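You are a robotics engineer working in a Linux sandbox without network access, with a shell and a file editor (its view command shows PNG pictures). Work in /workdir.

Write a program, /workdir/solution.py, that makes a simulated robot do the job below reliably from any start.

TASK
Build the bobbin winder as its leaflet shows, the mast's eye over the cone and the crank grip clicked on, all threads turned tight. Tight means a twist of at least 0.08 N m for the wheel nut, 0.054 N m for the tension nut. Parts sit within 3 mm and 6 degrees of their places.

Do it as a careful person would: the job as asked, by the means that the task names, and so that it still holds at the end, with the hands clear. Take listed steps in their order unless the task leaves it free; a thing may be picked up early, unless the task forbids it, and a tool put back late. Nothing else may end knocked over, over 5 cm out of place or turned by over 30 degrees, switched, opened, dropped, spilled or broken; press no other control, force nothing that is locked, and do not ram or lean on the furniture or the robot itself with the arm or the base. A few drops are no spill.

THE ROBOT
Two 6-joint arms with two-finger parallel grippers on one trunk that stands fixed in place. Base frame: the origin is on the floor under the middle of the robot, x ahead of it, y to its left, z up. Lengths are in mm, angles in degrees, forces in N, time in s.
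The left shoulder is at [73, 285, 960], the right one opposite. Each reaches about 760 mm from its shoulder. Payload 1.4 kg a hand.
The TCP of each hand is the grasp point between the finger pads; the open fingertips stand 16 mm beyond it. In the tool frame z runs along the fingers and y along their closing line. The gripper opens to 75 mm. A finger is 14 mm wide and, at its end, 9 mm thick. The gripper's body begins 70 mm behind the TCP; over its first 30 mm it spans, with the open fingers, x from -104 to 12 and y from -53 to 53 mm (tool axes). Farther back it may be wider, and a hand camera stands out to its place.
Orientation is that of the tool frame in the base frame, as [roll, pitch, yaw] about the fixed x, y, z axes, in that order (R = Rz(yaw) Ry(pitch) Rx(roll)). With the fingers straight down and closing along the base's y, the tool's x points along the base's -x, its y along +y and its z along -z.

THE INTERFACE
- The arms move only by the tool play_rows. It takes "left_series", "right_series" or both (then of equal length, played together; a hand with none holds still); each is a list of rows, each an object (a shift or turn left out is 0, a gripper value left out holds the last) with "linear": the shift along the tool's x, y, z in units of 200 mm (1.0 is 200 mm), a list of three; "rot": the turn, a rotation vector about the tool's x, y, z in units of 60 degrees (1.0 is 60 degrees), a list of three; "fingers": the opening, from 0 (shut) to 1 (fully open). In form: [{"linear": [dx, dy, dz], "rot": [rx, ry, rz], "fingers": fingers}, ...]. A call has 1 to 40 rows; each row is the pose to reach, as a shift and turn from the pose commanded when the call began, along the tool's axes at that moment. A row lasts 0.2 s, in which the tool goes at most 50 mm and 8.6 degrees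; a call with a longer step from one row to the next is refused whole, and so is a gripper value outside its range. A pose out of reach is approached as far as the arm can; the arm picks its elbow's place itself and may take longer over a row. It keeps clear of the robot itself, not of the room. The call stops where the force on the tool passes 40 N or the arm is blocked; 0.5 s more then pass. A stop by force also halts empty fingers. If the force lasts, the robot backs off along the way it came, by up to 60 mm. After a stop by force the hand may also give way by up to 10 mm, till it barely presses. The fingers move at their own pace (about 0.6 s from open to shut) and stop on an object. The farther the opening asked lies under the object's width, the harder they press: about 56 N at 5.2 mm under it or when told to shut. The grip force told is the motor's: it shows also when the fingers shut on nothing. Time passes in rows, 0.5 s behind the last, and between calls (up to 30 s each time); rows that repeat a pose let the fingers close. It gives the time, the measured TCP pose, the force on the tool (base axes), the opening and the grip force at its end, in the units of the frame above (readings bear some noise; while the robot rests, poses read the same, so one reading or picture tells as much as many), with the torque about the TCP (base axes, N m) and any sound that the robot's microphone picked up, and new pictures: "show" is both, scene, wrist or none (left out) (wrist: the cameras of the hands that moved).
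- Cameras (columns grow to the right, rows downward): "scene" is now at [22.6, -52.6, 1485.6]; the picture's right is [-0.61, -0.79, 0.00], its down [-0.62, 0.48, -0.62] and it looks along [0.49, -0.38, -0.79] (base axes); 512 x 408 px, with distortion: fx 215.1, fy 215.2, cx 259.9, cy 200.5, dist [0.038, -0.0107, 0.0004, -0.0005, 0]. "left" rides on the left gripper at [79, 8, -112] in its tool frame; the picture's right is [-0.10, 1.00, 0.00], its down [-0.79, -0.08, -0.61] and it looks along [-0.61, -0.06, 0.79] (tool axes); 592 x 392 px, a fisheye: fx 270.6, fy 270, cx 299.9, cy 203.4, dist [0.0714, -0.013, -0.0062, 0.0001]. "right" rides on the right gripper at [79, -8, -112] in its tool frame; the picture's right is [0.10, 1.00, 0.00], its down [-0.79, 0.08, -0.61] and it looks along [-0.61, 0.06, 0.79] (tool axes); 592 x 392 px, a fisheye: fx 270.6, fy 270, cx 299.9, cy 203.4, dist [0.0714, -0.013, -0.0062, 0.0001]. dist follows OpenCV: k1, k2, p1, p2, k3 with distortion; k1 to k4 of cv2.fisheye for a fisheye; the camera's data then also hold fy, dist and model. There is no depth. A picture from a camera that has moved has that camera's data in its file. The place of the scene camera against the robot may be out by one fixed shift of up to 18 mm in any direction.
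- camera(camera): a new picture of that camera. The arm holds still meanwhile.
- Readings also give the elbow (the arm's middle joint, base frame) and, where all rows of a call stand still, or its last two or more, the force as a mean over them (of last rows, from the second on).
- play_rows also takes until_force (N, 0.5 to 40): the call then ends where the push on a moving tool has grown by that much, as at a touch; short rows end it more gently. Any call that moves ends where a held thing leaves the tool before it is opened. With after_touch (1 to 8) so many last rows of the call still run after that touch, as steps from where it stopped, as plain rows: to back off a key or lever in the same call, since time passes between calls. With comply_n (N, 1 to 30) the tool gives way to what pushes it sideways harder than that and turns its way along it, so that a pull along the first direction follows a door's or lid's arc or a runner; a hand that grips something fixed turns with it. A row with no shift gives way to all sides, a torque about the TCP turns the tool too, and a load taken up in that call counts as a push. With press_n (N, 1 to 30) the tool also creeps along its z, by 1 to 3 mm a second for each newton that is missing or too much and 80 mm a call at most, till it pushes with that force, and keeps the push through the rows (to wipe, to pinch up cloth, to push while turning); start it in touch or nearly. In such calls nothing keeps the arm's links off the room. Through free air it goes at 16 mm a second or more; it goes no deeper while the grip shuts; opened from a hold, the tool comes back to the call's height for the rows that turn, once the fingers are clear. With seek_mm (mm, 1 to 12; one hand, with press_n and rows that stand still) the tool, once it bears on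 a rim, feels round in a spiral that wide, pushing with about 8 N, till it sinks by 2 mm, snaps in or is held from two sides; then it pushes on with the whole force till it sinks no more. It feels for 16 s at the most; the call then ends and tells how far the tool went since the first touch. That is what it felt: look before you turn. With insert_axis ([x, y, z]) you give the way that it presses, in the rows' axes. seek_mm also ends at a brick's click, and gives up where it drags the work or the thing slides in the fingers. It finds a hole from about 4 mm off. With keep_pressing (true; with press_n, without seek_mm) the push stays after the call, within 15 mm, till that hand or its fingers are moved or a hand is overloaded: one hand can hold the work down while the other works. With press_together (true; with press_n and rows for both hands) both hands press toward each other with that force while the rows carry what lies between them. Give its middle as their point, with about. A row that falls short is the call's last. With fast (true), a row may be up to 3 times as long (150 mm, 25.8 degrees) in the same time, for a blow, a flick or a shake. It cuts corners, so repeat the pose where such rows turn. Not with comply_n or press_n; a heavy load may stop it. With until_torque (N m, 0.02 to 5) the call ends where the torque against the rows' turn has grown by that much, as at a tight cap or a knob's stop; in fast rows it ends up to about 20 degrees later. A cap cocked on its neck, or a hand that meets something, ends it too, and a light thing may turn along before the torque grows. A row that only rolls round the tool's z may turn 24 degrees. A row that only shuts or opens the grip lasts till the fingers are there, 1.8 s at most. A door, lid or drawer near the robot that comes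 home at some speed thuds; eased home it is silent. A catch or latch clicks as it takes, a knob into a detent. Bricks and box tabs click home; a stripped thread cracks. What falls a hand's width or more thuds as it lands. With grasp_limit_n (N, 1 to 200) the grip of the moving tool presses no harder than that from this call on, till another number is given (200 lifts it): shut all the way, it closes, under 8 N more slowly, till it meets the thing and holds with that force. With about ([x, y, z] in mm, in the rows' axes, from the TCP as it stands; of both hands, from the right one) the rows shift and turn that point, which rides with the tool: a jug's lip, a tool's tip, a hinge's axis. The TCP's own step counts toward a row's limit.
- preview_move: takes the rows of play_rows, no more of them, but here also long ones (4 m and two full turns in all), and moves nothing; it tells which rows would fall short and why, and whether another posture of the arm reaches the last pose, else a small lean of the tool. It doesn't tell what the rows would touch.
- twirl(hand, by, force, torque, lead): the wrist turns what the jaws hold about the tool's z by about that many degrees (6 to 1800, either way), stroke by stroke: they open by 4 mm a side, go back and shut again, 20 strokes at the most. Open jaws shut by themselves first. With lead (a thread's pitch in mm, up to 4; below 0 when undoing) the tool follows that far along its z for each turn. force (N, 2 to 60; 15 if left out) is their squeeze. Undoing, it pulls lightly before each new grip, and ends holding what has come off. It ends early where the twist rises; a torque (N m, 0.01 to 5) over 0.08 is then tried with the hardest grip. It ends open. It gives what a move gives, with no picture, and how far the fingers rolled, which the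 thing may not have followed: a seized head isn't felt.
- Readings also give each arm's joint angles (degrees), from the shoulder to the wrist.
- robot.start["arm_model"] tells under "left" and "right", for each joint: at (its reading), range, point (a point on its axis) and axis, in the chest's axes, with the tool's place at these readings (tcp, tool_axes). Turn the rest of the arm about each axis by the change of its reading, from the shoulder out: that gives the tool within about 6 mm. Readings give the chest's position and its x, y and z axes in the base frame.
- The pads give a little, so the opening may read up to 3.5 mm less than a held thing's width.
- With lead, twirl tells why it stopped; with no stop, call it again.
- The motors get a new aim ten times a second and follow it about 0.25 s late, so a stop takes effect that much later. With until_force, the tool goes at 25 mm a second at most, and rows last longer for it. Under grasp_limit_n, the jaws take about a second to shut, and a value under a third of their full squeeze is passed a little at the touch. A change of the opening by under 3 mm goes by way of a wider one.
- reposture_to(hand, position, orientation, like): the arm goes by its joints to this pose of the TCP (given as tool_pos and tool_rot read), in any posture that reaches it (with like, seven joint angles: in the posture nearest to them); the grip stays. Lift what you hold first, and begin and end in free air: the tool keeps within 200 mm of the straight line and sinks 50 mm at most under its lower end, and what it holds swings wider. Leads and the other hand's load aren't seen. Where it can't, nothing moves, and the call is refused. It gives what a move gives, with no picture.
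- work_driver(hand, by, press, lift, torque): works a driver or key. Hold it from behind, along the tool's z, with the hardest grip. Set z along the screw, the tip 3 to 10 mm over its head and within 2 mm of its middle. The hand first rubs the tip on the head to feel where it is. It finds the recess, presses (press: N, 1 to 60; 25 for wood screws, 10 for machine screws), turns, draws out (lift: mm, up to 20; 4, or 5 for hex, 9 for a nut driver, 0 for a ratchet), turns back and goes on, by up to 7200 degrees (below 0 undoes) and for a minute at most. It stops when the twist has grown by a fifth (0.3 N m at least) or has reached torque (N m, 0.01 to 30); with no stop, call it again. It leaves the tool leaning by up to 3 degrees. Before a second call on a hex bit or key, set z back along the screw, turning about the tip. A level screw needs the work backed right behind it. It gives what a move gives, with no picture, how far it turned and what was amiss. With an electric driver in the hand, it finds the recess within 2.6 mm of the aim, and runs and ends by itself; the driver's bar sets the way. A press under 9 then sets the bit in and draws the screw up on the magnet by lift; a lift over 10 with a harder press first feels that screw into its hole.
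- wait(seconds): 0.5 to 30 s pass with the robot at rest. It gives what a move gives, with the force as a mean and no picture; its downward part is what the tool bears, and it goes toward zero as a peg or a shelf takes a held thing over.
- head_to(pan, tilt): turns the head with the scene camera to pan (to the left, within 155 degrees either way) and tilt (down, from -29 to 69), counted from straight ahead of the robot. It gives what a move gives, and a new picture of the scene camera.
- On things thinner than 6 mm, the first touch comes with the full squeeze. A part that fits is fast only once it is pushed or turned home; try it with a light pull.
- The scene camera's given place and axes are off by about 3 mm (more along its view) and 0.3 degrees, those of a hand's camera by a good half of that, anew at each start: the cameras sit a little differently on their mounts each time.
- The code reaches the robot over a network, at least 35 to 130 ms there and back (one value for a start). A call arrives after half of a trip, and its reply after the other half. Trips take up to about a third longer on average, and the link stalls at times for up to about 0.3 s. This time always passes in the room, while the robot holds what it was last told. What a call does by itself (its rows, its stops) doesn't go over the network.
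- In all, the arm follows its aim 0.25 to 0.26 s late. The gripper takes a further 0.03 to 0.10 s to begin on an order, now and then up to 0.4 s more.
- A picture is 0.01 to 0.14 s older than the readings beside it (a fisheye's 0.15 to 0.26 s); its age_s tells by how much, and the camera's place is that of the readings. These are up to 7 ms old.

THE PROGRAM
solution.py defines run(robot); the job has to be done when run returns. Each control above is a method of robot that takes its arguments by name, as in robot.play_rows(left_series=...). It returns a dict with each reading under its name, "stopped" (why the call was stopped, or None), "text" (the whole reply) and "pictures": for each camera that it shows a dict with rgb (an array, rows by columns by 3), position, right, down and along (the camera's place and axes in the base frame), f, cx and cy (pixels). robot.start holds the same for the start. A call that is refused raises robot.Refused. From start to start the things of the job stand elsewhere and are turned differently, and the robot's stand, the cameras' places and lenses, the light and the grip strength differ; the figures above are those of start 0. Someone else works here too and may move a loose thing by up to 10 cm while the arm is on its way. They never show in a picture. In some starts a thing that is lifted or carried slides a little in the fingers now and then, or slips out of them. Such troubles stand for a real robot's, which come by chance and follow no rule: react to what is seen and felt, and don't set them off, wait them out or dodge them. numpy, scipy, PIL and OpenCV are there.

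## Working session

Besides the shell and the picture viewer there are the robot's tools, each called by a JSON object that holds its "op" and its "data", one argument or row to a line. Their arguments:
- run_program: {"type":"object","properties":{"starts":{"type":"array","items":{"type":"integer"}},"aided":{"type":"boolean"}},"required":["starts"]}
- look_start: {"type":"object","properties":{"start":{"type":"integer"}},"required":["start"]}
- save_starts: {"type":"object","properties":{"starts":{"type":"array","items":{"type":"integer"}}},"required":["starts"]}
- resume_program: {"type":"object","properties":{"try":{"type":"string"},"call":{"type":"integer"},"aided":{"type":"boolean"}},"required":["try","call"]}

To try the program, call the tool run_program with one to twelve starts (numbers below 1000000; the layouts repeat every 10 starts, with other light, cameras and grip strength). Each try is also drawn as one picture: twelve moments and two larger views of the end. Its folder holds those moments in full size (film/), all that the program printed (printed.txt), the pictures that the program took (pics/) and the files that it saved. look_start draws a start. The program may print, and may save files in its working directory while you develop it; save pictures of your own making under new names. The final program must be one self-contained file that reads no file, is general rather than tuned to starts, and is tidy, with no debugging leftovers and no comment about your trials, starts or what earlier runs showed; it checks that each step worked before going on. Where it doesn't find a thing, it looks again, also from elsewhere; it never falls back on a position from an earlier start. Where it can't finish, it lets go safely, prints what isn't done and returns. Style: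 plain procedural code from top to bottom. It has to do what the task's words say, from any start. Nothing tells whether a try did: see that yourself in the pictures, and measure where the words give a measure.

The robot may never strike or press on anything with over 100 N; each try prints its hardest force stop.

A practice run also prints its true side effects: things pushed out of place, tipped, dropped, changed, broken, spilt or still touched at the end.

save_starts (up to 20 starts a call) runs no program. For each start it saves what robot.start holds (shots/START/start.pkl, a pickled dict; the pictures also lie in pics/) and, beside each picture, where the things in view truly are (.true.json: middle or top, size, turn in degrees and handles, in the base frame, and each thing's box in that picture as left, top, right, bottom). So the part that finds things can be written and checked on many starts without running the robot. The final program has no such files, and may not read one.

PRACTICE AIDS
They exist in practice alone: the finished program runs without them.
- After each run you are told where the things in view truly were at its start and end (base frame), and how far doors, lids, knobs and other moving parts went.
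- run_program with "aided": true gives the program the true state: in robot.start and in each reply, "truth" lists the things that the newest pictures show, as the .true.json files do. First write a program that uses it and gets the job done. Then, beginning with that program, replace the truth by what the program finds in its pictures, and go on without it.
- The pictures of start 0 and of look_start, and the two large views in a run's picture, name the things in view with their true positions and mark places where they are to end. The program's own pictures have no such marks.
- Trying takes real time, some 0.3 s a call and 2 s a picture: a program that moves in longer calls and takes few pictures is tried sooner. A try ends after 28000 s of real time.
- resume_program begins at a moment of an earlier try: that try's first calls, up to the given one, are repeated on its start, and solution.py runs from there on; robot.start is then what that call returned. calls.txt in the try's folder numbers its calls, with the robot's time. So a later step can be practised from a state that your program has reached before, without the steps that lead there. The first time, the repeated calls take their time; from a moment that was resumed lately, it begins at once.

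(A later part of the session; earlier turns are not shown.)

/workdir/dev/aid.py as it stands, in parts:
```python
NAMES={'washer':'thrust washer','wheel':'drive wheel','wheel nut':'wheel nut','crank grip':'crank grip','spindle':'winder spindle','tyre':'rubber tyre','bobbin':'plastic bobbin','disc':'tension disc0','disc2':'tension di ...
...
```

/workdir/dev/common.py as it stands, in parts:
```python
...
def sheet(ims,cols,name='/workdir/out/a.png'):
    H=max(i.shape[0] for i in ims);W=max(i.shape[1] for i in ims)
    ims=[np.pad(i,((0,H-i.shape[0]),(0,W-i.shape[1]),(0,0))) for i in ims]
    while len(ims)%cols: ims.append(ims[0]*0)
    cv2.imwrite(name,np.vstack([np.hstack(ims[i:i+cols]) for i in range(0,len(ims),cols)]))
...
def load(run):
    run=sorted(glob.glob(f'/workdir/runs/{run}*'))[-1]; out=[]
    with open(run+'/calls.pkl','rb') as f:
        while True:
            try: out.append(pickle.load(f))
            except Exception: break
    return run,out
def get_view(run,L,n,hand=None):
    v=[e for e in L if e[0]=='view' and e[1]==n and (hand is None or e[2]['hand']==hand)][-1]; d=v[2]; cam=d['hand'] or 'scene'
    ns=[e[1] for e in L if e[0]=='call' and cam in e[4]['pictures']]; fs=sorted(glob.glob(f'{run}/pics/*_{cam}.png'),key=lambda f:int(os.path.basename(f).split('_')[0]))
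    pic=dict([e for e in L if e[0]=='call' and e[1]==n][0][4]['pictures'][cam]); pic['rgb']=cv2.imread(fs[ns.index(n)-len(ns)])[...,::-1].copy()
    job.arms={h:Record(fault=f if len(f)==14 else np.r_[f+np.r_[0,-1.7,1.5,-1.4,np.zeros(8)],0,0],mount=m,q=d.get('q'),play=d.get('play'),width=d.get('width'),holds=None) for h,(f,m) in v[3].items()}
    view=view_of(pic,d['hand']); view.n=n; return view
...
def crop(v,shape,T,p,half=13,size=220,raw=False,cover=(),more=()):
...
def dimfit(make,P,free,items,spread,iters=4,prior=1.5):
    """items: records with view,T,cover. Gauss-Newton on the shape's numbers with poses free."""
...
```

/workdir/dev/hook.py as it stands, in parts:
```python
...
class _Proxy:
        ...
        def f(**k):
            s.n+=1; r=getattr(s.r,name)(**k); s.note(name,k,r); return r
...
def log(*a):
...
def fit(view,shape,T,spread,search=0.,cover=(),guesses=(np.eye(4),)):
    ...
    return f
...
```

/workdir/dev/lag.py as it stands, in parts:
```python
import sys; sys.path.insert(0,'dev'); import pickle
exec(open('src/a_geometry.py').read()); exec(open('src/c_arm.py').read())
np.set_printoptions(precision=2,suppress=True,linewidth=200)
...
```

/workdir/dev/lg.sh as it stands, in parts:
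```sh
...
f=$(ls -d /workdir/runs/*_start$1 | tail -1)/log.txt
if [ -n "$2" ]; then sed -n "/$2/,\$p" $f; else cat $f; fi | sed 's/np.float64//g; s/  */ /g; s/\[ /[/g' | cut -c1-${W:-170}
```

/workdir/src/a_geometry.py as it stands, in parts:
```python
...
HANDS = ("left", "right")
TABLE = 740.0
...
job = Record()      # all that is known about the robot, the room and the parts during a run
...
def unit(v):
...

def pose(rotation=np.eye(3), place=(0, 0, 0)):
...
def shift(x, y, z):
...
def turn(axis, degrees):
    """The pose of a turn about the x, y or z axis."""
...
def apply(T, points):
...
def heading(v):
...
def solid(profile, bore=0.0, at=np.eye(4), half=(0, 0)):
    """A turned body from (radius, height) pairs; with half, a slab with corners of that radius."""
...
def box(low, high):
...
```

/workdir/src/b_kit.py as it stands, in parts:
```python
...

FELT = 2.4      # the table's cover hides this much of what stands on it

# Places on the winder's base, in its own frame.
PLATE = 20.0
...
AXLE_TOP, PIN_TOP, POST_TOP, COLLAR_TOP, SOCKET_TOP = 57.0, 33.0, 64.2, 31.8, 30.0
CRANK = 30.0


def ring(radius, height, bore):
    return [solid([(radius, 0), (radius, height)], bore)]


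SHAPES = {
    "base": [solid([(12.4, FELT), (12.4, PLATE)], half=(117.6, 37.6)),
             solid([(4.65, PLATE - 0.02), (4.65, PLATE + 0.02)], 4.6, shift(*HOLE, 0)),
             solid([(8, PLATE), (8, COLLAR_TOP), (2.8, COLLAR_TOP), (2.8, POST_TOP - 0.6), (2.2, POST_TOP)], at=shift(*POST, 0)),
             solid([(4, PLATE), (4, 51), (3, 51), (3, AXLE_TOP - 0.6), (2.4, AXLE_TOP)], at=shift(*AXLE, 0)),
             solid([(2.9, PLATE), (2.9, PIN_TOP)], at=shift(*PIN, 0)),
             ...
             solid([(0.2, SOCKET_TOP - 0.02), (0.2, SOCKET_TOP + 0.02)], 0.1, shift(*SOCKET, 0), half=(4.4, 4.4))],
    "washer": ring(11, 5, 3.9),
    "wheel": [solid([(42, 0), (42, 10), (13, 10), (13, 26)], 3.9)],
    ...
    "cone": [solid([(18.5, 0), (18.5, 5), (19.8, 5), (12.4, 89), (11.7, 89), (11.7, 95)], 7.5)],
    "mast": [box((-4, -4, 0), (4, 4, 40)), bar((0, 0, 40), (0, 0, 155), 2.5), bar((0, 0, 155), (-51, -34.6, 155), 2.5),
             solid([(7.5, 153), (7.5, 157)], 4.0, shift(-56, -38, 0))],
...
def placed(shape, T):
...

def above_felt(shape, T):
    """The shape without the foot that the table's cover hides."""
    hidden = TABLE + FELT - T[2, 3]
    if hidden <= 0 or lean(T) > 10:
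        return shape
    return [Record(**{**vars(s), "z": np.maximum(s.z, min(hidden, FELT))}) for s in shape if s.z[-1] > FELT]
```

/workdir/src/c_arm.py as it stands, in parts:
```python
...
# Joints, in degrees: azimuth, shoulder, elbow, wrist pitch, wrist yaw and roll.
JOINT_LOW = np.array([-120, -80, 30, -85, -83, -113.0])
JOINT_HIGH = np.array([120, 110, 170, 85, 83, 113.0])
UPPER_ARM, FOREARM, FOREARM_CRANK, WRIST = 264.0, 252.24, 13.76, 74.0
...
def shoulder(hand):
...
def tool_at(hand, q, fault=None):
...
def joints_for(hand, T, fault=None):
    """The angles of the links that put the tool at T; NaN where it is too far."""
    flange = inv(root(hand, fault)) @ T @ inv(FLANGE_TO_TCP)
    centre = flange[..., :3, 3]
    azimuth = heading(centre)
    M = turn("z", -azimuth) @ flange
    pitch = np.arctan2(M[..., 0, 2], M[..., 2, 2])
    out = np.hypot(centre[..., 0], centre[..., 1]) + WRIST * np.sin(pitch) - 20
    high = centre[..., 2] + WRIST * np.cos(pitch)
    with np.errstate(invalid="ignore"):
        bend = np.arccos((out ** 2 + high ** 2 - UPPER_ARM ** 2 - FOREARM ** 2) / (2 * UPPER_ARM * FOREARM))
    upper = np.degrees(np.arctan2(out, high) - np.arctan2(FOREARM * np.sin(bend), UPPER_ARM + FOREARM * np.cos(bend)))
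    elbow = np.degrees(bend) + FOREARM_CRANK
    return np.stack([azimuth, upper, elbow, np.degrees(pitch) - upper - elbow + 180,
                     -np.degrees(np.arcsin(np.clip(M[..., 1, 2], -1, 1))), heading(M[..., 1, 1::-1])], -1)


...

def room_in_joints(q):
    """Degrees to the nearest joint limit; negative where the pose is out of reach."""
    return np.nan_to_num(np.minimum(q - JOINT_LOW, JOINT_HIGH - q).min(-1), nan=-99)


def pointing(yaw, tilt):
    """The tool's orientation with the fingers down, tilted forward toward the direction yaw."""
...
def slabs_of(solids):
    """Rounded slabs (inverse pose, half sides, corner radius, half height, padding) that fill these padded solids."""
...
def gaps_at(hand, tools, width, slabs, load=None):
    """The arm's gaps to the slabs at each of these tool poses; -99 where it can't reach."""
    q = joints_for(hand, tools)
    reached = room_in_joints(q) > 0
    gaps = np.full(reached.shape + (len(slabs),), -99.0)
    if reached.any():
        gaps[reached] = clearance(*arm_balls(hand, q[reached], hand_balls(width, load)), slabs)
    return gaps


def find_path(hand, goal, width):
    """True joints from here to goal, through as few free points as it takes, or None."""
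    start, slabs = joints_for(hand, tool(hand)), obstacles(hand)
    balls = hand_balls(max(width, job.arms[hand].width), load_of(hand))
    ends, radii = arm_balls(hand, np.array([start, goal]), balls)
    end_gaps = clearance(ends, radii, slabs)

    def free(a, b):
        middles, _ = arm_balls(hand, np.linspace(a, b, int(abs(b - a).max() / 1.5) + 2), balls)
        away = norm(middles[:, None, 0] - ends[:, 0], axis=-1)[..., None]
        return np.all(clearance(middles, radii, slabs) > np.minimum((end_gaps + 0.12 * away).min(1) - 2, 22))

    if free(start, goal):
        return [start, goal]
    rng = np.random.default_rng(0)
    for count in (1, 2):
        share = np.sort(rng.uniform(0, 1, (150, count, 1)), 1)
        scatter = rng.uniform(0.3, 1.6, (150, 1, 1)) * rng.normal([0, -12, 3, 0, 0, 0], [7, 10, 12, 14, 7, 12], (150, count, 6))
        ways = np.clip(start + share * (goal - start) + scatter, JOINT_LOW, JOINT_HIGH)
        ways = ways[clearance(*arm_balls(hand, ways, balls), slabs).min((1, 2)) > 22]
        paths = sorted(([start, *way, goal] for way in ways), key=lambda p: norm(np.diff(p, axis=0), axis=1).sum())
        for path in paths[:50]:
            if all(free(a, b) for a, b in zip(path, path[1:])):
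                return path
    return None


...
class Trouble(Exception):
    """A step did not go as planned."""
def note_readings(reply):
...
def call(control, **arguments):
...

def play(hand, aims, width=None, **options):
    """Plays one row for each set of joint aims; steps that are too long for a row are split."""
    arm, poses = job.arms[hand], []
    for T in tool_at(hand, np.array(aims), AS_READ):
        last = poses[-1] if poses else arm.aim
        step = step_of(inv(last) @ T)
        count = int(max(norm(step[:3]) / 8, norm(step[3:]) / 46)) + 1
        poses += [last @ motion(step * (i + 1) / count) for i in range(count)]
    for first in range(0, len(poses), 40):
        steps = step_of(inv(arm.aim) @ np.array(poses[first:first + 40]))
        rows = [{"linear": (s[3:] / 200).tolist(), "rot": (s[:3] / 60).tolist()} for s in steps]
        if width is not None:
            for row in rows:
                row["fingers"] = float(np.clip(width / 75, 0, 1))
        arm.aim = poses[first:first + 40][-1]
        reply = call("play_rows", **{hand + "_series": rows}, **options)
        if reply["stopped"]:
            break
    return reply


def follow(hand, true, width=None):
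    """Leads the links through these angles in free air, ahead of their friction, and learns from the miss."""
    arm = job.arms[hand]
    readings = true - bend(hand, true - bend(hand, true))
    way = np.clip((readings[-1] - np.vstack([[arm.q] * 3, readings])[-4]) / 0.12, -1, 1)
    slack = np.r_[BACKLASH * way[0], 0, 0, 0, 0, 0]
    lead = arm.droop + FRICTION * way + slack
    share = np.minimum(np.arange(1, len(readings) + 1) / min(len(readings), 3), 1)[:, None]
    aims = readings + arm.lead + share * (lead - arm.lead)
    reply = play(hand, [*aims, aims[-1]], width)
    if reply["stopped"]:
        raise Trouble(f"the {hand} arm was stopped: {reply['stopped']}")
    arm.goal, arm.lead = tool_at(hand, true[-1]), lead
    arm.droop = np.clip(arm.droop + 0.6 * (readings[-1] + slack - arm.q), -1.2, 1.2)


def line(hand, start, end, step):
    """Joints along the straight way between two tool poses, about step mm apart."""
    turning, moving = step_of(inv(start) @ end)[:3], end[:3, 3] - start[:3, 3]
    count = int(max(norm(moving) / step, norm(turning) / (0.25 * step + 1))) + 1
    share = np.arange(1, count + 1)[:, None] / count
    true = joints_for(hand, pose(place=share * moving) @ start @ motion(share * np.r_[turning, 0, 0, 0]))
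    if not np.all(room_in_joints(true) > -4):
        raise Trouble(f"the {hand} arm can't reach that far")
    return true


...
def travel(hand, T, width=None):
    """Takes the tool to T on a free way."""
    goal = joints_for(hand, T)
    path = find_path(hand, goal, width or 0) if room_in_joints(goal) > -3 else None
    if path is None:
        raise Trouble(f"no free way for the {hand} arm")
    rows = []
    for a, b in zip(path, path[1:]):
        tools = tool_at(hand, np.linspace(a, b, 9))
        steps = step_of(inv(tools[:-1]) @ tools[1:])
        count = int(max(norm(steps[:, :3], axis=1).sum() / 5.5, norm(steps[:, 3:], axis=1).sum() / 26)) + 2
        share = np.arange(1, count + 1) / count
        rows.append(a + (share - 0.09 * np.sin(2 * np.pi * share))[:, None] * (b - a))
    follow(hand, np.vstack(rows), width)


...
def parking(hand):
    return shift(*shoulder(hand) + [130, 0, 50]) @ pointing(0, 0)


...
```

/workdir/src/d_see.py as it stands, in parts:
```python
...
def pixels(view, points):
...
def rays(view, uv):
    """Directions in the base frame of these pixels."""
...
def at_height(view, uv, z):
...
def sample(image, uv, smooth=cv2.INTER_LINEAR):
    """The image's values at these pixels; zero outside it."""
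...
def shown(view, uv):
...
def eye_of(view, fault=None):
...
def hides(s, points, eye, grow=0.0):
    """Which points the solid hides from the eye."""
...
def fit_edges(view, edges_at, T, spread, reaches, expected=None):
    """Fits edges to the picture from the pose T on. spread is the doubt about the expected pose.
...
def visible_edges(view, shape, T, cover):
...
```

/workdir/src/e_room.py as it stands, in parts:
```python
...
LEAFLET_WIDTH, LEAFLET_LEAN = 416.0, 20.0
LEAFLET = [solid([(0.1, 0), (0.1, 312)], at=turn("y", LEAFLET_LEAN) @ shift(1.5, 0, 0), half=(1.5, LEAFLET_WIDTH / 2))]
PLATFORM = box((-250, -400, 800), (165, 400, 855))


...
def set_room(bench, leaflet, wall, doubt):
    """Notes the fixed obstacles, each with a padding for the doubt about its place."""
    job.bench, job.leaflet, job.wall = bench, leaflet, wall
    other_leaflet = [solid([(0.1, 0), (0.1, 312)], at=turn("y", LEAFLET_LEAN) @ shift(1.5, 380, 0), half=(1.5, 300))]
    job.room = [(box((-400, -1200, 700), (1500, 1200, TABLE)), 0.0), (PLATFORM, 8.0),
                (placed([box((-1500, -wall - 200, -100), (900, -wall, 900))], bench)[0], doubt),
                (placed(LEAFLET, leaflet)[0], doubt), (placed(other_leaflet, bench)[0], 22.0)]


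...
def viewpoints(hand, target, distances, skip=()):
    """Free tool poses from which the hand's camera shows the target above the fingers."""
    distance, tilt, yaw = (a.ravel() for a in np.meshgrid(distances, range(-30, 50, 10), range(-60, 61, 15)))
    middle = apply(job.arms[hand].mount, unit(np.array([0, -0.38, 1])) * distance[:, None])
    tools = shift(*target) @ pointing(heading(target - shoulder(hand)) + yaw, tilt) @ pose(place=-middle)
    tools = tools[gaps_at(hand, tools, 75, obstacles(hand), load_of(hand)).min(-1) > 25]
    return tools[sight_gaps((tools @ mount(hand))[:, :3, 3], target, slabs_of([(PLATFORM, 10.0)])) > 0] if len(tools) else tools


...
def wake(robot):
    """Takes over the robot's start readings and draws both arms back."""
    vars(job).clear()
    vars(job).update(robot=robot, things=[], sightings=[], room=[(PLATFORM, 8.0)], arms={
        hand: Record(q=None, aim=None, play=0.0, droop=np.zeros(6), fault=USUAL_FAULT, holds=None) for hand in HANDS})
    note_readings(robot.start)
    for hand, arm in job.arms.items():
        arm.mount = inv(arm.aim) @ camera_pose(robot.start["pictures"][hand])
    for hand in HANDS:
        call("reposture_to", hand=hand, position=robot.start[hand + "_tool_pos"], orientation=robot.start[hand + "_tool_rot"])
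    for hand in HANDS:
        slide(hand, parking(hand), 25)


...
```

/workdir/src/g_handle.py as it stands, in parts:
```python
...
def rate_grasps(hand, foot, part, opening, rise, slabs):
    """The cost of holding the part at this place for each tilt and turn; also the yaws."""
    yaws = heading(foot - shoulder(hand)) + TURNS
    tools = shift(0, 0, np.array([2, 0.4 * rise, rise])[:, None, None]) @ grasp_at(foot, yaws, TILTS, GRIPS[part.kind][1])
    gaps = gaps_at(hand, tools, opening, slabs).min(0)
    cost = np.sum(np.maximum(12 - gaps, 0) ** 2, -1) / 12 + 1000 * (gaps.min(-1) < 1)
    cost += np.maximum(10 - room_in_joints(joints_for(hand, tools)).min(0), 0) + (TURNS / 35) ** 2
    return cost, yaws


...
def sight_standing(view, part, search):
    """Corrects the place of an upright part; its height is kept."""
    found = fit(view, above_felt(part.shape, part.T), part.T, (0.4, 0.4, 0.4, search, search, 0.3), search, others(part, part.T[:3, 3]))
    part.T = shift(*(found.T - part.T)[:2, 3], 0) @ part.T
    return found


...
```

```bash
cd /workdir && python - <<'E'
import re
p='src/c_arm.py'; s=open(p).read()
s=s.replace('''def room_in_joints(q):
    """Degrees to the nearest joint limit; negative where the pose is out of reach."""
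    return''','''def room_in_joints(hand, q):
    """Degrees from these true joints to the nearest limit; negative where the pose is out of reach."""
    q = q - job.arms[hand].fault[:6]
    return''')
s=s.replace('room_in_joints(q) > 0','room_in_joints(hand, q) > 0').replace('room_in_joints(true) > -4','room_in_joints(hand, true) > -1.5').replace('room_in_joints(goal) > -3','room_in_joints(hand, goal) > -1.5')
s=s.replace("JOINT_LOW = np.array([-120, -80, 30, -85, -83, -113.0])\nJOINT_HIGH = np.array([120, 110, 170, 85, 83, 113.0])","JOINT_LOW = np.array([-120, -80, 28, -84, -83, -113.0])\nJOINT_HIGH = np.array([120, 110, 160, 84, 83, 113.0])")
s=s.replace("ways = np.clip(start + share * (goal - start) + scatter, JOINT_LOW, JOINT_HIGH)","ways = np.clip(start + share * (goal - start) + scatter, JOINT_LOW + 5, JOINT_HIGH - 5)")
s=s.replace('''    with np.errstate(invalid="ignore"):
        bend = np.arccos((out ** 2 + high ** 2 - UPPER_ARM ** 2 - FOREARM ** 2) / (2 * UPPER_ARM * FOREARM))
''','''    bend = np.arccos(np.clip((out ** 2 + high ** 2 - UPPER_ARM ** 2 - FOREARM ** 2) / (2 * UPPER_ARM * FOREARM), -1, 1))
''').replace('''at T; NaN where it is too far."""''','''at T, or stretch toward it."""''')
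s=s.replace("return np.nan_to_num(np.minimum(q - JOINT_LOW, JOINT_HIGH - q).min(-1), nan=-99)","return np.minimum(q - JOINT_LOW, JOINT_HIGH - q).min(-1)")
s=s.replace('''        reply = call("play_rows", **{hand + "_series": rows}, **options)
        if reply["stopped"]:
''','''        reply = call("play_rows", **{hand + "_series": rows}, **options)
        if "out of reach" in reply["text"] and not reply["stopped"]:
            reply = {**take_over(hand, reply), "stopped": "a pose was out of reach"}
        if reply["stopped"]:
''')
s=s.replace('''def play(hand, aims''','''def take_over(hand, reply):
    """Makes the pose that the arm has reached its commanded pose."""
    job.arms[hand].aim = None
    note_readings(reply)
    try:
        return call("reposture_to", hand=hand, position=reply[hand + "_tool_pos"], orientation=reply[hand + "_tool_rot"])
    except job.robot.Refused:
        return reply


def play(hand, aims''')
s=s.replace('''    arm.goal, arm.lead = tool_at(hand, true[-1]), lead
''','''    arm.goal, arm.lead = tool_at(hand, true[-1]), lead
    if abs(readings[-1] - arm.q).max() > 3.5:
        take_over(hand, reply)
        raise Trouble(f"something holds the {hand} arm back")
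''')
s=s.replace("shift(*shoulder(hand) + [130, 0, 50]) @ pointing(0, 0)","shift(*shoulder(hand) + [170, 0, 50]) @ pointing(0, 12)")
open(p,'w').write(s)
p='src/e_room.py'; s=open(p).read()
s=s.replace('''PLATFORM = box((-250, -400, 800), (165, 400, 855))
''','''TRUNK = [(box((-250, -400, 800), (165, 400, 855)), 8.0)] + [
    (solid([(55, -110), (55, 40)], at=shift(*shoulder(hand))), 8.0) for hand in HANDS]
''').replace("(PLATFORM, 8.0),\n","*TRUNK,\n").replace("slabs_of([(PLATFORM, 10.0)])","slabs_of(TRUNK)").replace("room=[(PLATFORM, 8.0)]","room=TRUNK")
s=s.replace('''        call("reposture_to", hand=hand, position=robot.start[hand + "_tool_pos"], orientation=robot.start[hand + "_tool_rot"])''','''        take_over(hand, robot.start)''')
open(p,'w').write(s)
E
sed -i 's/room_in_joints(joints_for(hand, tools))/room_in_joints(hand, joints_for(hand, tools))/' src/g_handle.py; grep -n PLATFORM src/*.py
cat > dev/data.py <<'E'
exec(open('/workdir/dev/common.py').read())
exec(open('/workdir/dev/aid.py').read().split('\n')[0])
TR=pickle.load(open('/workdir/out/truths.pkl','rb'))
def dataset(s,prefix='014'):
    run,L=load(f'{prefix}_start{s}'); sc=[e for e in L if e[0]=='scan'][0]; D=Record(run=run,L=L,bench=sc[2],leaflet=sc[3],wall=sc[4],base=sc[5],faults=sc[6],k=s%10)
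    def view(n):
        v=get_view(run,L,n)
        for h in HANDS: job.arms[h].fault=D.faults[h]
        v.T=eye_of(v); return v
    D.view=view; D.scan=sc[1]; D.close=[(e[1],e[2]) for e in L if e[0]=='close']; tr=TR[s%10]; b=tr['winder base']
    D.off=D.base@inv(shift(*b['centre'][:2],TABLE)@turn('z',b['yaw']))
    D.true={k:D.off@shift(*tr[n]['centre'][:2],tr[n]['foot_top_z'][0])@turn('z',tr[n]['yaw']) for k,n in NAMES.items() if n in tr}; D.mast=apply(D.off,tr['thread mast']['centre'])
    return D
E
cat > dev/closeups.py <<'E'
exec(open('/workdir/dev/data.py').read())
items={}
for s in (30,32,33,34,37,39):
    D=dataset(s)
    for k,n in D.close:
        if k=='mast': continue
        v=D.view(n); kind=k.rstrip('2'); T=D.true[k]; f=fit(v,above_felt(SHAPES[kind],T),T,(.5,.5,.5,10,10,1.5),14)
        del v.slopes; items.setdefault(kind,[]).append(Record(view=v,T=f.T,cover=(),score=f.score,s=s,miss=(f.T-T)[:3,3]))
pickle.dump(items,open('out/closeups.pkl','wb'))
for k,I in items.items(): print(k,np.round([m.score for m in I],2),np.round([norm(m.miss) for m in I]))
E
python dev/closeups.py
cat > dev/showparts.py <<'E'
exec(open('/workdir/dev/common.py').read())
items=pickle.load(open('out/closeups.pkl','rb')); ims=[]; N=int(os.environ.get('N',3))
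for k in (sys.argv[1:] or items):
    I=sorted(items[k],key=lambda m:unit(m.view.T[:3,3]-m.T[:3,3])[2]); sh=SHAPES[k]; h=max(s.z[-1] for s in sh); half=max(sh[0].r.max()*1.25,h*.62)
    for m in [I[i] for i in np.linspace(0,len(I)-1,N+1).astype(int)[:N]]:
        for raw in (True,False): ims.append(crop(m.view,above_felt(sh,m.T),m.T,(0,0,h/2),half,int(os.environ.get('S',150)),raw))
sheet(ims,int(os.environ.get('C',12)))
E
python dev/showparts.py
```

```text
Traceback (most recent call last):
  File "/workdir/dev/closeups.py", line 7, in <module>
    v=D.view(n); kind=k.rstrip('2'); T=D.true[k]; f=fit(v,above_felt(SHAPES[kind],T),T,(.5,.5,.5,10,10,1.5),14)
                                                    ~~~^^^^^^^^^^^^^^^^^^^^^^^^^^^^^^^^^^^^^^^^^^^^^^^^^^^^^^^^
  File "/workdir/src/d_see.py", line 240, in fit
    grid = np.arange(0, search + 0.1, distance / 200)
ValueError: arange: cannot compute length
Traceback (most recent call last):
  File "/workdir/dev/showparts.py", line 2, in <module>
    items=pickle.load(open('out/closeups.pkl','rb')); ims=[]; N=int(os.environ.get('N',3))
                      ~~~~^^^^^^^^^^^^^^^^^^^^^^^^^
FileNotFoundError: [Errno 2] No such file or directory: 'out/closeups.pkl'
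```

```bash
cd /workdir && sed -i 's/v=D.view(n); kind/v=D.view(n)\n        if np.isnan(v.T).any(): continue\n        kind/' dev/closeups.py && python dev/closeups.py && python dev/showparts.py
```

```text
washer [0.67 0.65 0.66 0.67 0.56 0.66 0.72 0.71 0.56 0.6  0.72 0.65] [1. 2. 3. 1. 2. 1. 3. 2. 1. 1. 2. 1.]
disc [0.67 0.62 0.61 0.61 0.64 0.61 0.69 0.5  0.63 0.57 0.65 0.64 0.62 0.62 0.6  0.7  0.52 0.59 0.61 0.64 0.65 0.58 0.61 0.55] [3. 3. 3. 3. 4. 3. 4. 3. 5. 3. 4. 4. 5. 4. 5. 5. 3. 4. 2. 3. 4. 3. 3. 2.]
bobbin [0.84 0.77 0.77 0.75 0.79 0.82 0.83 0.73 0.79 0.73 0.79 0.81] [3. 1. 2. 2. 3. 0. 3. 2. 3. 2. 3. 2.]
tension nut [0.75 0.61 0.71 0.73 0.64 0.71 0.73 0.72 0.69 0.67 0.8  0.67] [3. 2. 2. 3. 3. 2. 1. 1. 0. 1. 1. 2.]
tyre [0.84 0.7  0.8  0.42 0.74 0.67 0.77 0.8  0.69 0.74 0.77 0.71] [2. 1. 2. 1. 4. 2. 2. 1. 1. 4. 3. 1.]
crank grip [0.72 0.71 0.76 0.63 0.72 0.62 0.76 0.65 0.77 0.66 0.8  0.67] [2. 1. 4. 2. 1. 2. 2. 1. 3. 1. 4. 1.]
spring [0.66 0.54 0.71 0.67 0.58 0.53 0.51 0.73 0.63 0.58 0.72 0.37] [ 2.  2.  1.  1.  4.  1.  3.  4.  3.  3.  5. 14.]
cone [0.39 0.54 0.43 0.46 0.44 0.49 0.38 0.42 0.53 0.49 0.41 0.38] [5. 3. 3. 4. 3. 2. 2. 3. 1. 2. 1. 9.]
wheel nut [0.68 0.65 0.83 0.7  0.75 0.76 0.56 0.74 0.73 0.77 0.63 0.67] [1. 2. 2. 2. 1. 2. 4. 1. 2. 2. 4. 1.]
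rod [0.7  0.6  0.6  0.61 0.69 0.67 0.64 0.56 0.63 0.58 0.44 0.37] [7. 2. 2. 1. 1. 1. 3. 3. 3. 3. 2. 2.]
spindle [0.7  0.71 0.7  0.68 0.52 0.69 0.82 0.62 0.68 0.65 0.66 0.69] [0. 2. 1. 1. 5. 1. 3. 3. 1. 3. 1. 1.]
seat [0.88 0.68 0.68 0.73 0.83 0.74 0.8  0.68 0.75 0.78 0.75 0.74] [5. 1. 3. 2. 4. 1. 2. 3. 3. 2. 2. 2.]
wheel [0.77 0.77 0.74 0.7  0.78 0.72 0.69 0.77 0.67 0.69] [7. 3. 2. 2. 2. 1. 2. 2. 3. 3.]
```

View /workdir/out/a.png

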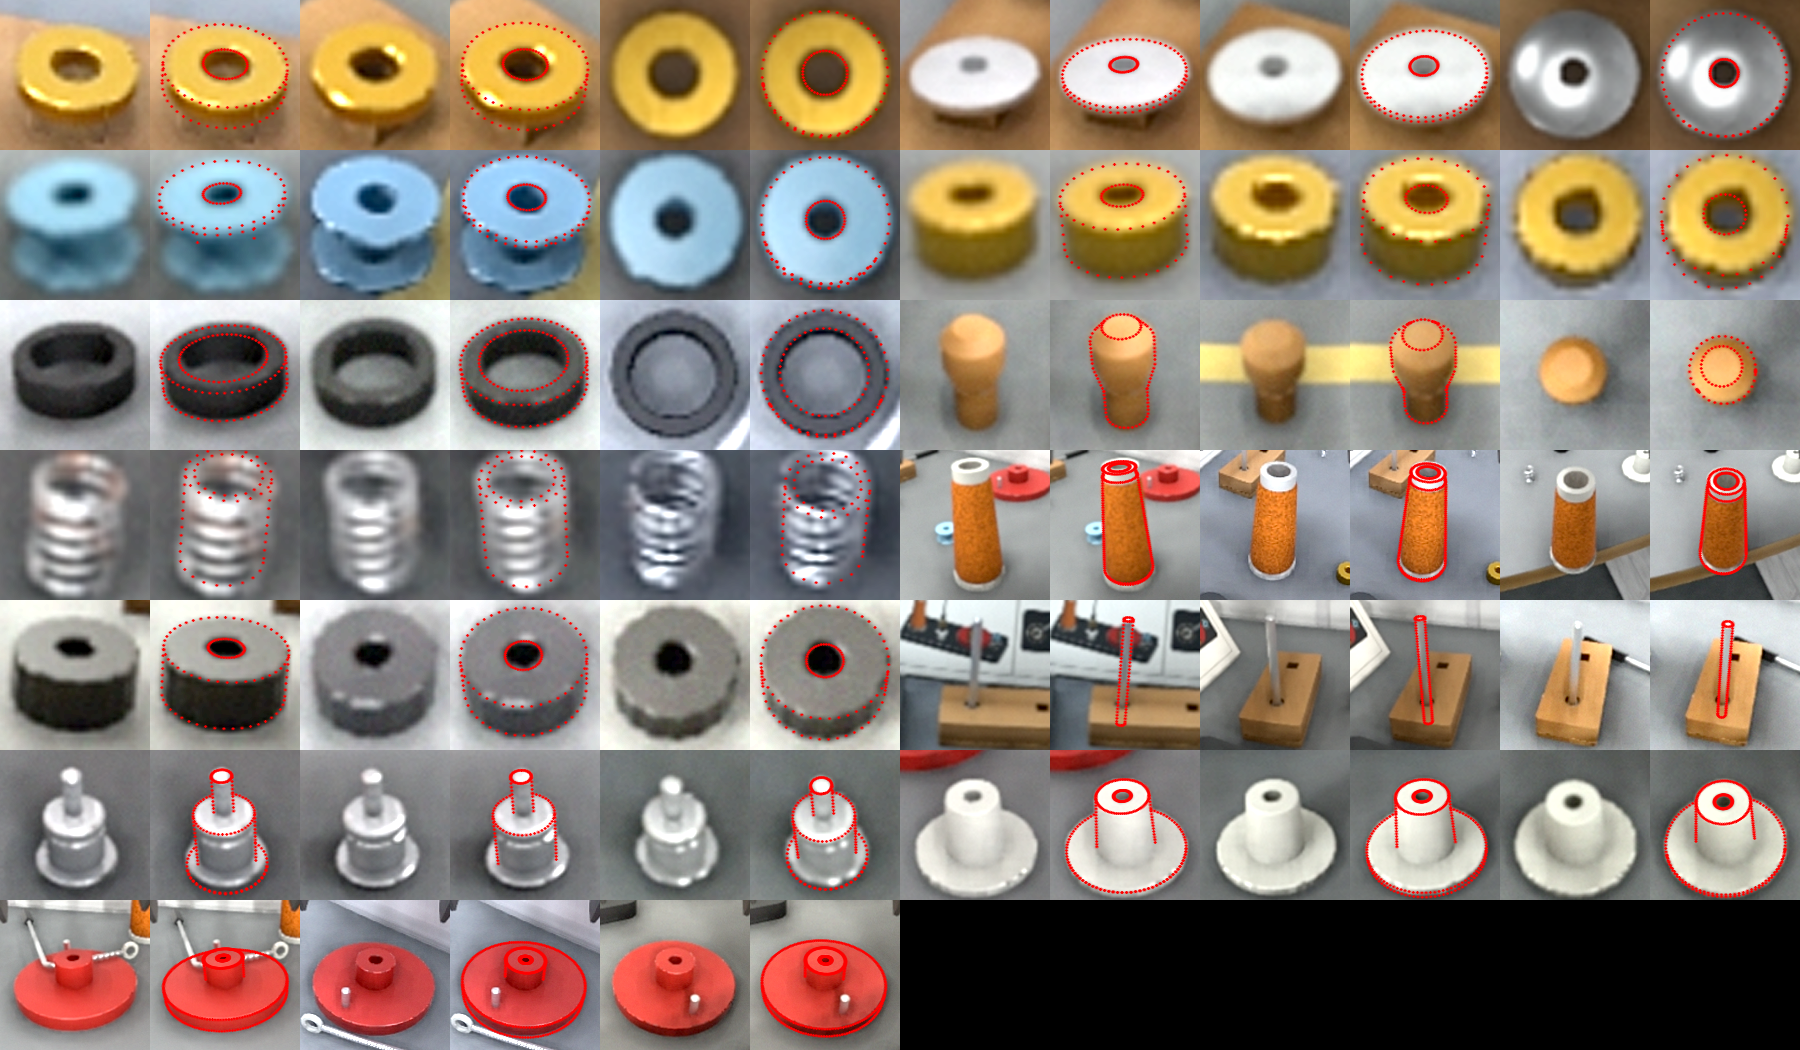

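```bash
cd /workdir && cat > dev/dims.py <<'E'
exec(open('/workdir/dev/common.py').read())
items=pickle.load(open('out/closeups.pkl','rb'))
M={
'washer':(lambda p:[solid([(p['r'],p['z0']),(p['r'],p['h'])],p['b'])],dict(r=10.7,z0=.5,h=5,b=4.2),'r z0 b'),
'disc':(lambda p:[solid([(6,0),(p['r'],p['z1']-.9),(p['r'],p['z1']),(6,5)],p['b'])],dict(r=13,z1=3,b=2.9),'r z1 b'),
'bobbin':(lambda p:[solid([(p['r0'],p['z0']),(p['r0'],p['z1']),(p['c'],p['z1']),(p['c'],p['z2']),(p['r'],p['z2']),(p['r'],12)],p['b'])],dict(r=10,r0=10,z0=0,z1=1.2,z2=10.8,c=4.6,b=3),'r r0 z0 z2 c b'),
'tension nut':(lambda p:[solid([(p['r'],p['z0']),(p['r'],10)],p['b'])],dict(r=8.8,z0=1,b=3),'r z0 b'),
'wheel nut':(lambda p:[solid([(p['r'],p['z0']),(p['r'],11)],p['b'])],dict(r=10.8,z0=1,b=3),'r z0 b'),
'tyre':(lambda p:[solid([(p['r'],p['z0']),(p['r'],9)],p['b'])],dict(r=13.5,z0=1,b=9.3),'r z0 b'),
'spring':(lambda p:[solid([(p['r'],p['z0']),(p['r'],16)],p['b'])],dict(r=5.3,z0=1,b=4),'r z0 b'),
'crank grip':(lambda p:[solid([(p['r0'],p['z0']),(p['r1'],p['z1']),(p['r2'],p['z2']),(p['r3'],p['z3']),(p['r4'],34)])],dict(r0=6,z0=1,r1=6,z1=12,r2=8.4,z2=21.5,r3=8.4,z3=29.7,r4=5.1),'r0 z0 r1 r2 z2 r3 z3 r4'),
'spindle':(lambda p:[solid([(p['r0'],p['z0']),(p['r0'],p['z1']),(p['r1'],p['z1']),(p['r1'],p['z2']),(p['r2'],p['z2']),(p['r2'],37)])],dict(r0=12.5,z0=0,z1=2,r1=9,z2=23,r2=2.9),'r0 z0 z1 r1 z2 r2'),
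'seat':(lambda p:[solid([(p['r0'],p['z0']),(p['r0'],p['z1']),(p['r1'],p['z1']),(p['r2'],28)],p['b'])],dict(r0=23,z0=0,z1=2.5,r1=11.3,r2=9.5,b=3.1),'r0 z0 z1 r1 r2 b'),
'wheel':(lambda p:[solid([(p['r0'],p['z0']),(p['r0'],p['z1']),(p['r1'],p['z1']),(p['r1'],26)],p['b'])],dict(r0=42,z0=1,z1=10,r1=13,b=3.9),'r0 z0 z1 r1 b'),
'cone':(lambda p:[solid([(p['r0'],p['z0']),(p['r0'],p['z1']),(p['r1'],p['z1']),(p['r2'],p['z2']),(p['r3'],p['z2']),(p['r3'],95)],p['b'])],dict(r0=19.5,z0=0,z1=4,r1=18.5,r2=12.4,z2=86,r3=11.7,b=7.5),'r0 z0 z1 r1 r2 z2 r3 b'),
}
for k in sys.argv[1:] or M:
    make,P,free=M[k]; I=[m for m in items[k] if m.score>.36 and norm(m.miss)<8][:12]
    print(k,end=' '); P=dimfit(make,P,free.split(),I,(.4,.4,.4,10,10,1.0),5)
E
time python dev/dims.py | sed 's/np.float64//g'
```

```text
washer score 0.819 12 {'r': (10.62, 0.04), 'z0': (0.39, 0.19), 'b': (4.6, 0.04)}
disc score 0.865 12 {'r': (13.26, 0.04), 'z1': (3.75, 0.1), 'b': (3.07, 0.04)}
bobbin score 0.83 12 {'r': (10.13, 0.04), 'r0': (10.02, 0.07), 'z0': (1.06, 0.21), 'z2': (11.72, 0.18), 'c': (4.53, 0.4), 'b': (3.14, 0.05)}
tension nut score 0.806 12 {'r': (8.7, 0.04), 'z0': (0.41, 0.19), 'b': (3.5, 0.06)}
wheel nut score 0.774 12 {'r': (10.94, 0.04), 'z0': (1.03, 0.17), 'b': (3.27, 0.05)}
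tyre score 0.801 12 {'r': (13.47, 0.04), 'z0': (1.02, 0.17), 'b': (9.48, 0.05)}
spring score 0.672 11 {'r': (5.44, 0.05), 'z0': (2.3, 0.24), 'b': (3.94, 0.08)}
crank grip score 0.777 12 {'r0': (5.83, 0.11), 'z0': (0.4, 0.35), 'r1': (5.91, 0.12), 'r2': (8.24, 0.11), 'z2': (21.88, 0.67), 'r3': (8.42, 0.07), 'z3': (29.83, 0.27), 'r4': (4.9, 0.06)}
spindle score 0.656 12 {'r0': (12.49, 0.06), 'z0': (-1.45, 0.26), 'z1': (2.22, 0.25), 'r1': (8.88, 0.04), 'z2': (22.3, 0.13), 'r2': (2.72, 0.03)}
seat score 0.793 12 {'r0': (22.87, 0.05), 'z0': (0.67, 0.16), 'z1': (3.11, 0.13), 'r1': (11.31, 0.11), 'r2': (9.47, 0.04), 'b': (3.22, 0.03)}
wheel score 0.799 10 {'r0': (41.49, 0.1), 'z0': (1.3, 0.11), 'z1': (9.89, 0.07), 'r1': (12.91, 0.04), 'b': (4.2, 0.03)}
cone score 0.701 11 {'r0': (19.17, 0.15), 'z0': (-1.2, 0.52), 'z1': (2.84, 0.41), 'r1': (19.33, 0.08), 'r2': (13.3, 0.06), 'z2': (87.42, 0.15), 'r3': (12.41, 0.05), 'b': (8.19, 0.05)}
real	0m21.052s
user	0m21.102s
sys	0m0.161s
```

```bash
cd /workdir && python - <<'E'
p='src/b_kit.py'; s=open(p).read()
a=s.index('    "washer": ring'); b=s.index('    "mast": [')
s=s[:a]+'''    "board": [solid([(0.1, 0.5), (0.1, 6)], half=(90, 22))] + [box((x - 6, -6, 6), (x + 6, 6, STAND)) for x in (-60, 0, 60)],
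    "block": [solid([(0.1, 0.5), (0.1, 22)], half=(45, 20))],
    "washer": ring(10.7, 5, 4.5),
    "wheel": [solid([(41.7, 1), (41.7, 9.9), (12.9, 9.9), (12.9, 26)], 4.2)],
    "wheel nut": ring(10.9, 11, 3.3),
    "crank grip": [solid([(5.9, 0.4), (5.9, 12), (8.3, 21.9), (8.4, 29.8), (4.9, 34)])],
    "spindle": [solid([(12.5, 0), (12.5, 2.5), (8.9, 2.5), (8.9, 22.4), (2.7, 22.4), (2.7, 37)])],
    "tyre": ring(13.5, 9, 9.5),
    "bobbin": [solid([(10.1, 0.7), (10.1, 1.4), (4.5, 1.4), (4.5, 11.3), (10.1, 11.3), (10.1, 12)], 3.1)],
    "disc": [solid([(6, 0), (13.2, 2.8), (13.2, 3.7), (6, 5)], 3.1)],
    "spring": ring(5.4, 16, 4.0),
    "tension nut": ring(8.7, 10, 3.5),
    "rod": [solid([(4.4, 0), (4.4, 13), (3, 13), (3, 85)])],
    "seat": [solid([(22.9, 0.6), (22.9, 3.1), (11.3, 3.1), (9.5, 28)], 3.2)],
    "cone": [solid([(19.1, 0), (19.1, 3.3), (19.4, 3.3), (13.3, 87.4), (12.4, 87.4), (12.4, 95)], 8.2)],
'''+s[b:]
s=s.replace('''    return [solid([(radius, 0), (radius, height)], bore)]''','''    return [solid([(radius, 0.7), (radius, height)], bore)]''')
s=s.replace("FELT = 2.4      # the table's cover hides this much of what stands on it\n\n","").replace("(12.4, FELT)","(12.4, 2.4)").replace("CRANK = 30.0\n","CRANK = 30.0\nSTAND = 13.0        # the height of the board's stands\n")
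s=s[:s.index('\n\ndef above_felt')]
open(p,'w').write(s)
p='src/g_handle.py'; s=open(p).read(); s=s.replace("above_felt(part.shape, part.T)","part.shape"); open(p,'w').write(s)
E
sed -i 's/above_felt(SHAPES\[kind\],T)/SHAPES[kind]/' dev/closeups.py; sed -i 's/above_felt(sh,m.T)/sh/' dev/showparts.py
cat > dev/dims2.py <<'E'
exec(open('/workdir/dev/data.py').read())
items=pickle.load(open('out/closeups.pkl','rb')); B=[];K=[]
for s in (30,32,33,34,37,39):
    D=dataset(s); w,d,d2=D.true['washer'],D.true['disc'],D.true['disc2']
    T=shift(*((w+d+d2)/3)[:2,3],TABLE)@turn('z',heading((d+d2-2*w)[:3,3]))
    cover=[x for k in('washer','disc','disc2') for x in placed(SHAPES[k.rstrip('2')],D.true[k])]
    for m in items['disc']:
        if m.s==s: B.append(Record(view=m.view,T=T,cover=cover))
    r=D.true['rod']; T=shift(0,0,-6)@r@shift(25,0,0)
    for m in items['rod']:
        if m.s==s: K.append(Record(view=m.view,T=T,cover=placed(SHAPES['rod'],r)))
mk=lambda p:[solid([(0.1,.5),(.1,p['h'])],half=(p['a'],p['b']))]
for I,P in((B,dict(a=90,b=22,h=6)),(K,dict(a=45,b=20,h=22))):
    for _ in range(2):
        for m in I: m.T=fit_edges(m.view,lambda at:visible_edges(m.view,mk(P),at,m.cover),m.T,(.4,.4,3,8,8,1),(8,6,4)).T
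        P=dimfit(mk,P,['a','b','h'],I[::2] if len(I)>14 else I,(.4,.4,3,8,8,1),5,3)
    sheet([crop(m.view,mk(P),m.T,(0,0,5),P['a']*1.2,300,False,m.cover) for m in I[:6]],6,f'out/{"a" if I is B else "b"}.png')
cv2.imwrite('out/a.png',np.vstack([cv2.imread('out/a.png'),cv2.imread('out/b.png')]))
E
python dev/dims2.py | sed 's/np.float64//g'
```

```text
score 0.58 12 {'a': (90.21, 1.17), 'b': (22.04, 0.29), 'h': (5.74, 2.56)}
score 0.577 12 {'a': (90.1, 1.17), 'b': (21.85, 0.29), 'h': (5.99, 2.55)}
score 0.592 12 {'a': (45.96, 0.14), 'b': (21.03, 0.1), 'h': (22.1, 0.22)}
score 0.707 12 {'a': (46.04, 0.13), 'b': (21.55, 0.07), 'h': (22.1, 0.2)}
```

View /workdir/out/a.png

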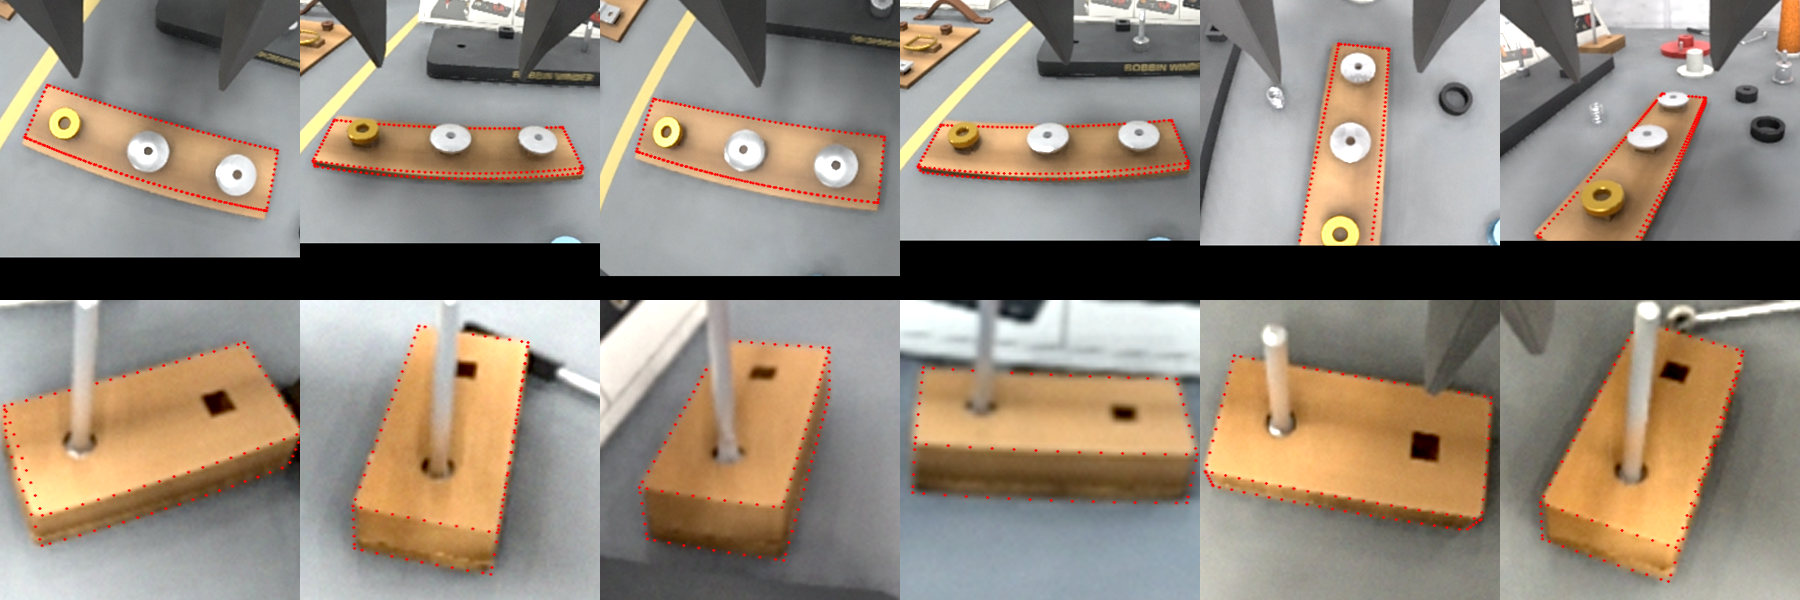

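```bash
cd /workdir && sed -i 's/half=(90, 22)/half=(90, 25)/; s/half=(45, 20)/half=(46, 22)/' src/b_kit.py && cat > src/f_find.py <<'E'


# ------------------------------------------------------------------ finding the parts

def on_bench(points, margin=0.0):
    """Which points lie over the part of the bench where the winder's parts can be."""
    x, y = np.moveaxis(apply(inv(job.bench), points)[..., :2], -1, 0)
    return (x > -430 + margin) & (x < 200) & (y > margin - job.wall) & (y < 160 - margin) & (
        apply(inv(job.leaflet), points)[..., 0] < 200 * (y < (inv(job.bench) @ job.leaflet)[1, 3] - LEAFLET_WIDTH / 2) - margin)


def tints(view):
    """For each pixel, how much lighter, redder and yellower than the table it is."""
    if not hasattr(view, "tints"):
        r, g, b = np.moveaxis(np.log(view.rgb.astype(np.float32) + 10), 2, 0)
        image = np.dstack([(r + g + b) / 3, r - g, g - b])
        uv = np.stack(np.meshgrid(np.arange(4, image.shape[1], 8.0), np.arange(4, image.shape[0], 8.0)), -1)
        table = shown(view, uv) & on_bench(at_height(view, uv, TABLE), 15).reshape(uv.shape[:2])
        cells = sample(image, uv)
        usual = np.median(cells[table if table.sum() > 20 else shown(view, uv)], 0)
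        plain = (table & np.all(abs(cells - usual) < (0.35, 0.06, 0.06), -1)).astype(np.float32)
        light = cv2.GaussianBlur(plain * (cells[..., 0] - usual[0]), (0, 0), 4) / (cv2.GaussianBlur(plain, (0, 0), 4) + 0.02)
        view.tints = image - usual
        view.tints[..., 0] -= cv2.resize(light, image.shape[1::-1])
    return view.tints


def silhouette(view, shape, T):
    """Pixels that a shape at T covers."""
    corners = pixels(view, np.vstack([apply(s.T, np.array([(x, y, z) for x in (-1, 1) for y in (-1, 1) for z in s.z[[0, -1]]])
                                            * np.r_[s.half + s.r.max(), 1]) for s in placed(shape, T)]))
    low, high = corners.min(0), corners.max(0)
    step = max(np.sqrt(np.prod(high - low) / 500), 0.7)
    uv = np.stack(np.meshgrid(np.arange(low[0], high[0], step), np.arange(low[1], high[1], step)), -1).reshape(-1, 2)
    uv = uv[shown(view, uv)] if len(uv) else uv
    if len(uv) < 10:
        return uv[:0]
    far = view.T[:3, 3] + 1000 * rays(view, uv)
    return uv[np.any([hides(s, far, view.T[:3, 3]) for s in placed(shape, T)], 0)]
E
cat > /tmp/t.py <<'E'
exec(open('/workdir/dev/data.py').read())
out={}
for s in range(30,40):
    D=dataset(s); job.bench,job.leaflet,job.wall=D.bench,D.leaflet,D.wall
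    off=shift(0,0,0)
    print(s,'wall',D.wall,'bench',D.bench[:2,3].round(),heading(D.bench[:3,0]).round(),'leaf',(inv(D.bench)@D.leaflet)[:2,3].round(),heading((inv(D.bench)@D.leaflet)[:3,0]).round(), 'x/y range',[f(np.array([apply(inv(D.bench),T[:3,3])[:2] for T in D.true.values()]),0).round() for f in (np.min,np.max)])
    for n in D.scan[-6:]:
        v=D.view(n)
        if np.isnan(v.T).any(): continue
        for k,T in D.true.items():
            k=k.rstrip('2')
            if norm(T[:3,3]-v.T[:3,3])>380 or not shown(v,pixels(v,T[:3,3])): continue
            f=fit(v,SHAPES[k],T,(.4,.4,.4,8,8,.5),8)
            if f.score<.5: continue
            uv=silhouette(v,SHAPES[k],f.T)
            if len(uv)>10: c=sample(tints(v),uv); out.setdefault(k,[]).append(np.r_[np.median(c,0),c.std(0),f.score])
for k,a in out.items(): a=np.array(a); print(f'{k:12}',len(a),np.median(a,0).round(2),'sd',a[:,:3].std(0).round(2))
E
time python /tmp/t.py
```

```text
30 wall 662.0 bench [676. -74.] 0.0 leaf [   0. -219.] 3.0 x/y range [array([-399., -552.]), array([-92., -46.])]
31 wall 596.0 bench [406. 373.] 45.0 leaf [   0. -260.] -0.0 x/y range [array([-386., -519.]), array([-111.,   11.])]
32 wall 606.0 bench [504. 353.] 45.0 leaf [   0. -278.] 1.0 x/y range [array([-376., -487.]), array([-75.,  26.])]
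33 wall 602.0 bench [579.  60.] 0.0 leaf [   0. -286.] 3.0 x/y range [array([-373., -533.]), array([-87.,  14.])]
34 wall 598.0 bench [444. 465.] 45.0 leaf [   0. -291.] -3.0 x/y range [array([-357., -548.]), array([-90., -63.])]
35 wall 598.0 bench [434. 431.] 45.0 leaf [   0. -262.] -0.0 x/y range [array([-394., -524.]), array([-39., -42.])]
36 wall 596.0 bench [390. 379.] 45.0 leaf [   0. -262.] -0.0 x/y range [array([-369., -523.]), array([-67.,  17.])]
37 wall 614.0 bench [650. -99.] 0.0 leaf [   0. -258.] 0.0 x/y range [array([-380., -516.]), array([-68.,  11.])]
38 wall 602.0 bench [446. 294.] 45.0 leaf [   0. -196.] 4.0 x/y range [array([-353., -496.]), array([-63.,  22.])]
39 wall 594.0 bench [466. 377.] 45.0 leaf [   0. -263.] 1.0 x/y range [array([-356., -521.]), array([-107.,   21.])]
disc         47 [0.51 0.02 0.01 0.22 0.02 0.02 0.86] sd [0.09 0.   0.01]
washer       25 [-0.03  0.26  0.87  0.27  0.05  0.12  0.74] sd [0.14 0.01 0.02]
wheel nut    20 [-0.64  0.01 -0.01  0.3   0.02  0.02  0.79] sd [0.12 0.   0.01]
crank grip   21 [-0.1   0.28  0.36  0.33  0.05  0.08  0.76] sd [0.17 0.01 0.01]
spindle      17 [ 0.09  0.01 -0.    0.19  0.01  0.01  0.63] sd [0.17 0.01 0.01]
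tyre         19 [-0.89  0.    0.    0.35  0.02  0.02  0.75] sd [0.13 0.   0.  ]
bobbin       17 [ 0.37 -0.26 -0.12  0.31  0.05  0.02  0.83] sd [0.12 0.03 0.01]
spring       19 [ 0.14  0.   -0.    0.23  0.01  0.01  0.65] sd [0.08 0.01 0.  ]
tension nut  17 [-0.06  0.24  0.82  0.39  0.05  0.22  0.8 ] sd [0.28 0.03 0.03]
seat         19 [0.47 0.01 0.05 0.18 0.01 0.01 0.8 ] sd [0.05 0.   0.  ]
cone         11 [-0.26  0.62  0.81  0.35  0.25  0.35  0.68] sd [0.19 0.1  0.19]
rod          13 [0.02 0.08 0.05 0.17 0.11 0.14 0.58] sd [0.06 0.03 0.02]
wheel        21 [-0.28  1.02  0.07  0.24  0.15  0.02  0.83] sd [0.09 0.07 0.01]
real	0m9.896s
user	0m9.811s
sys	0m0.272s
```

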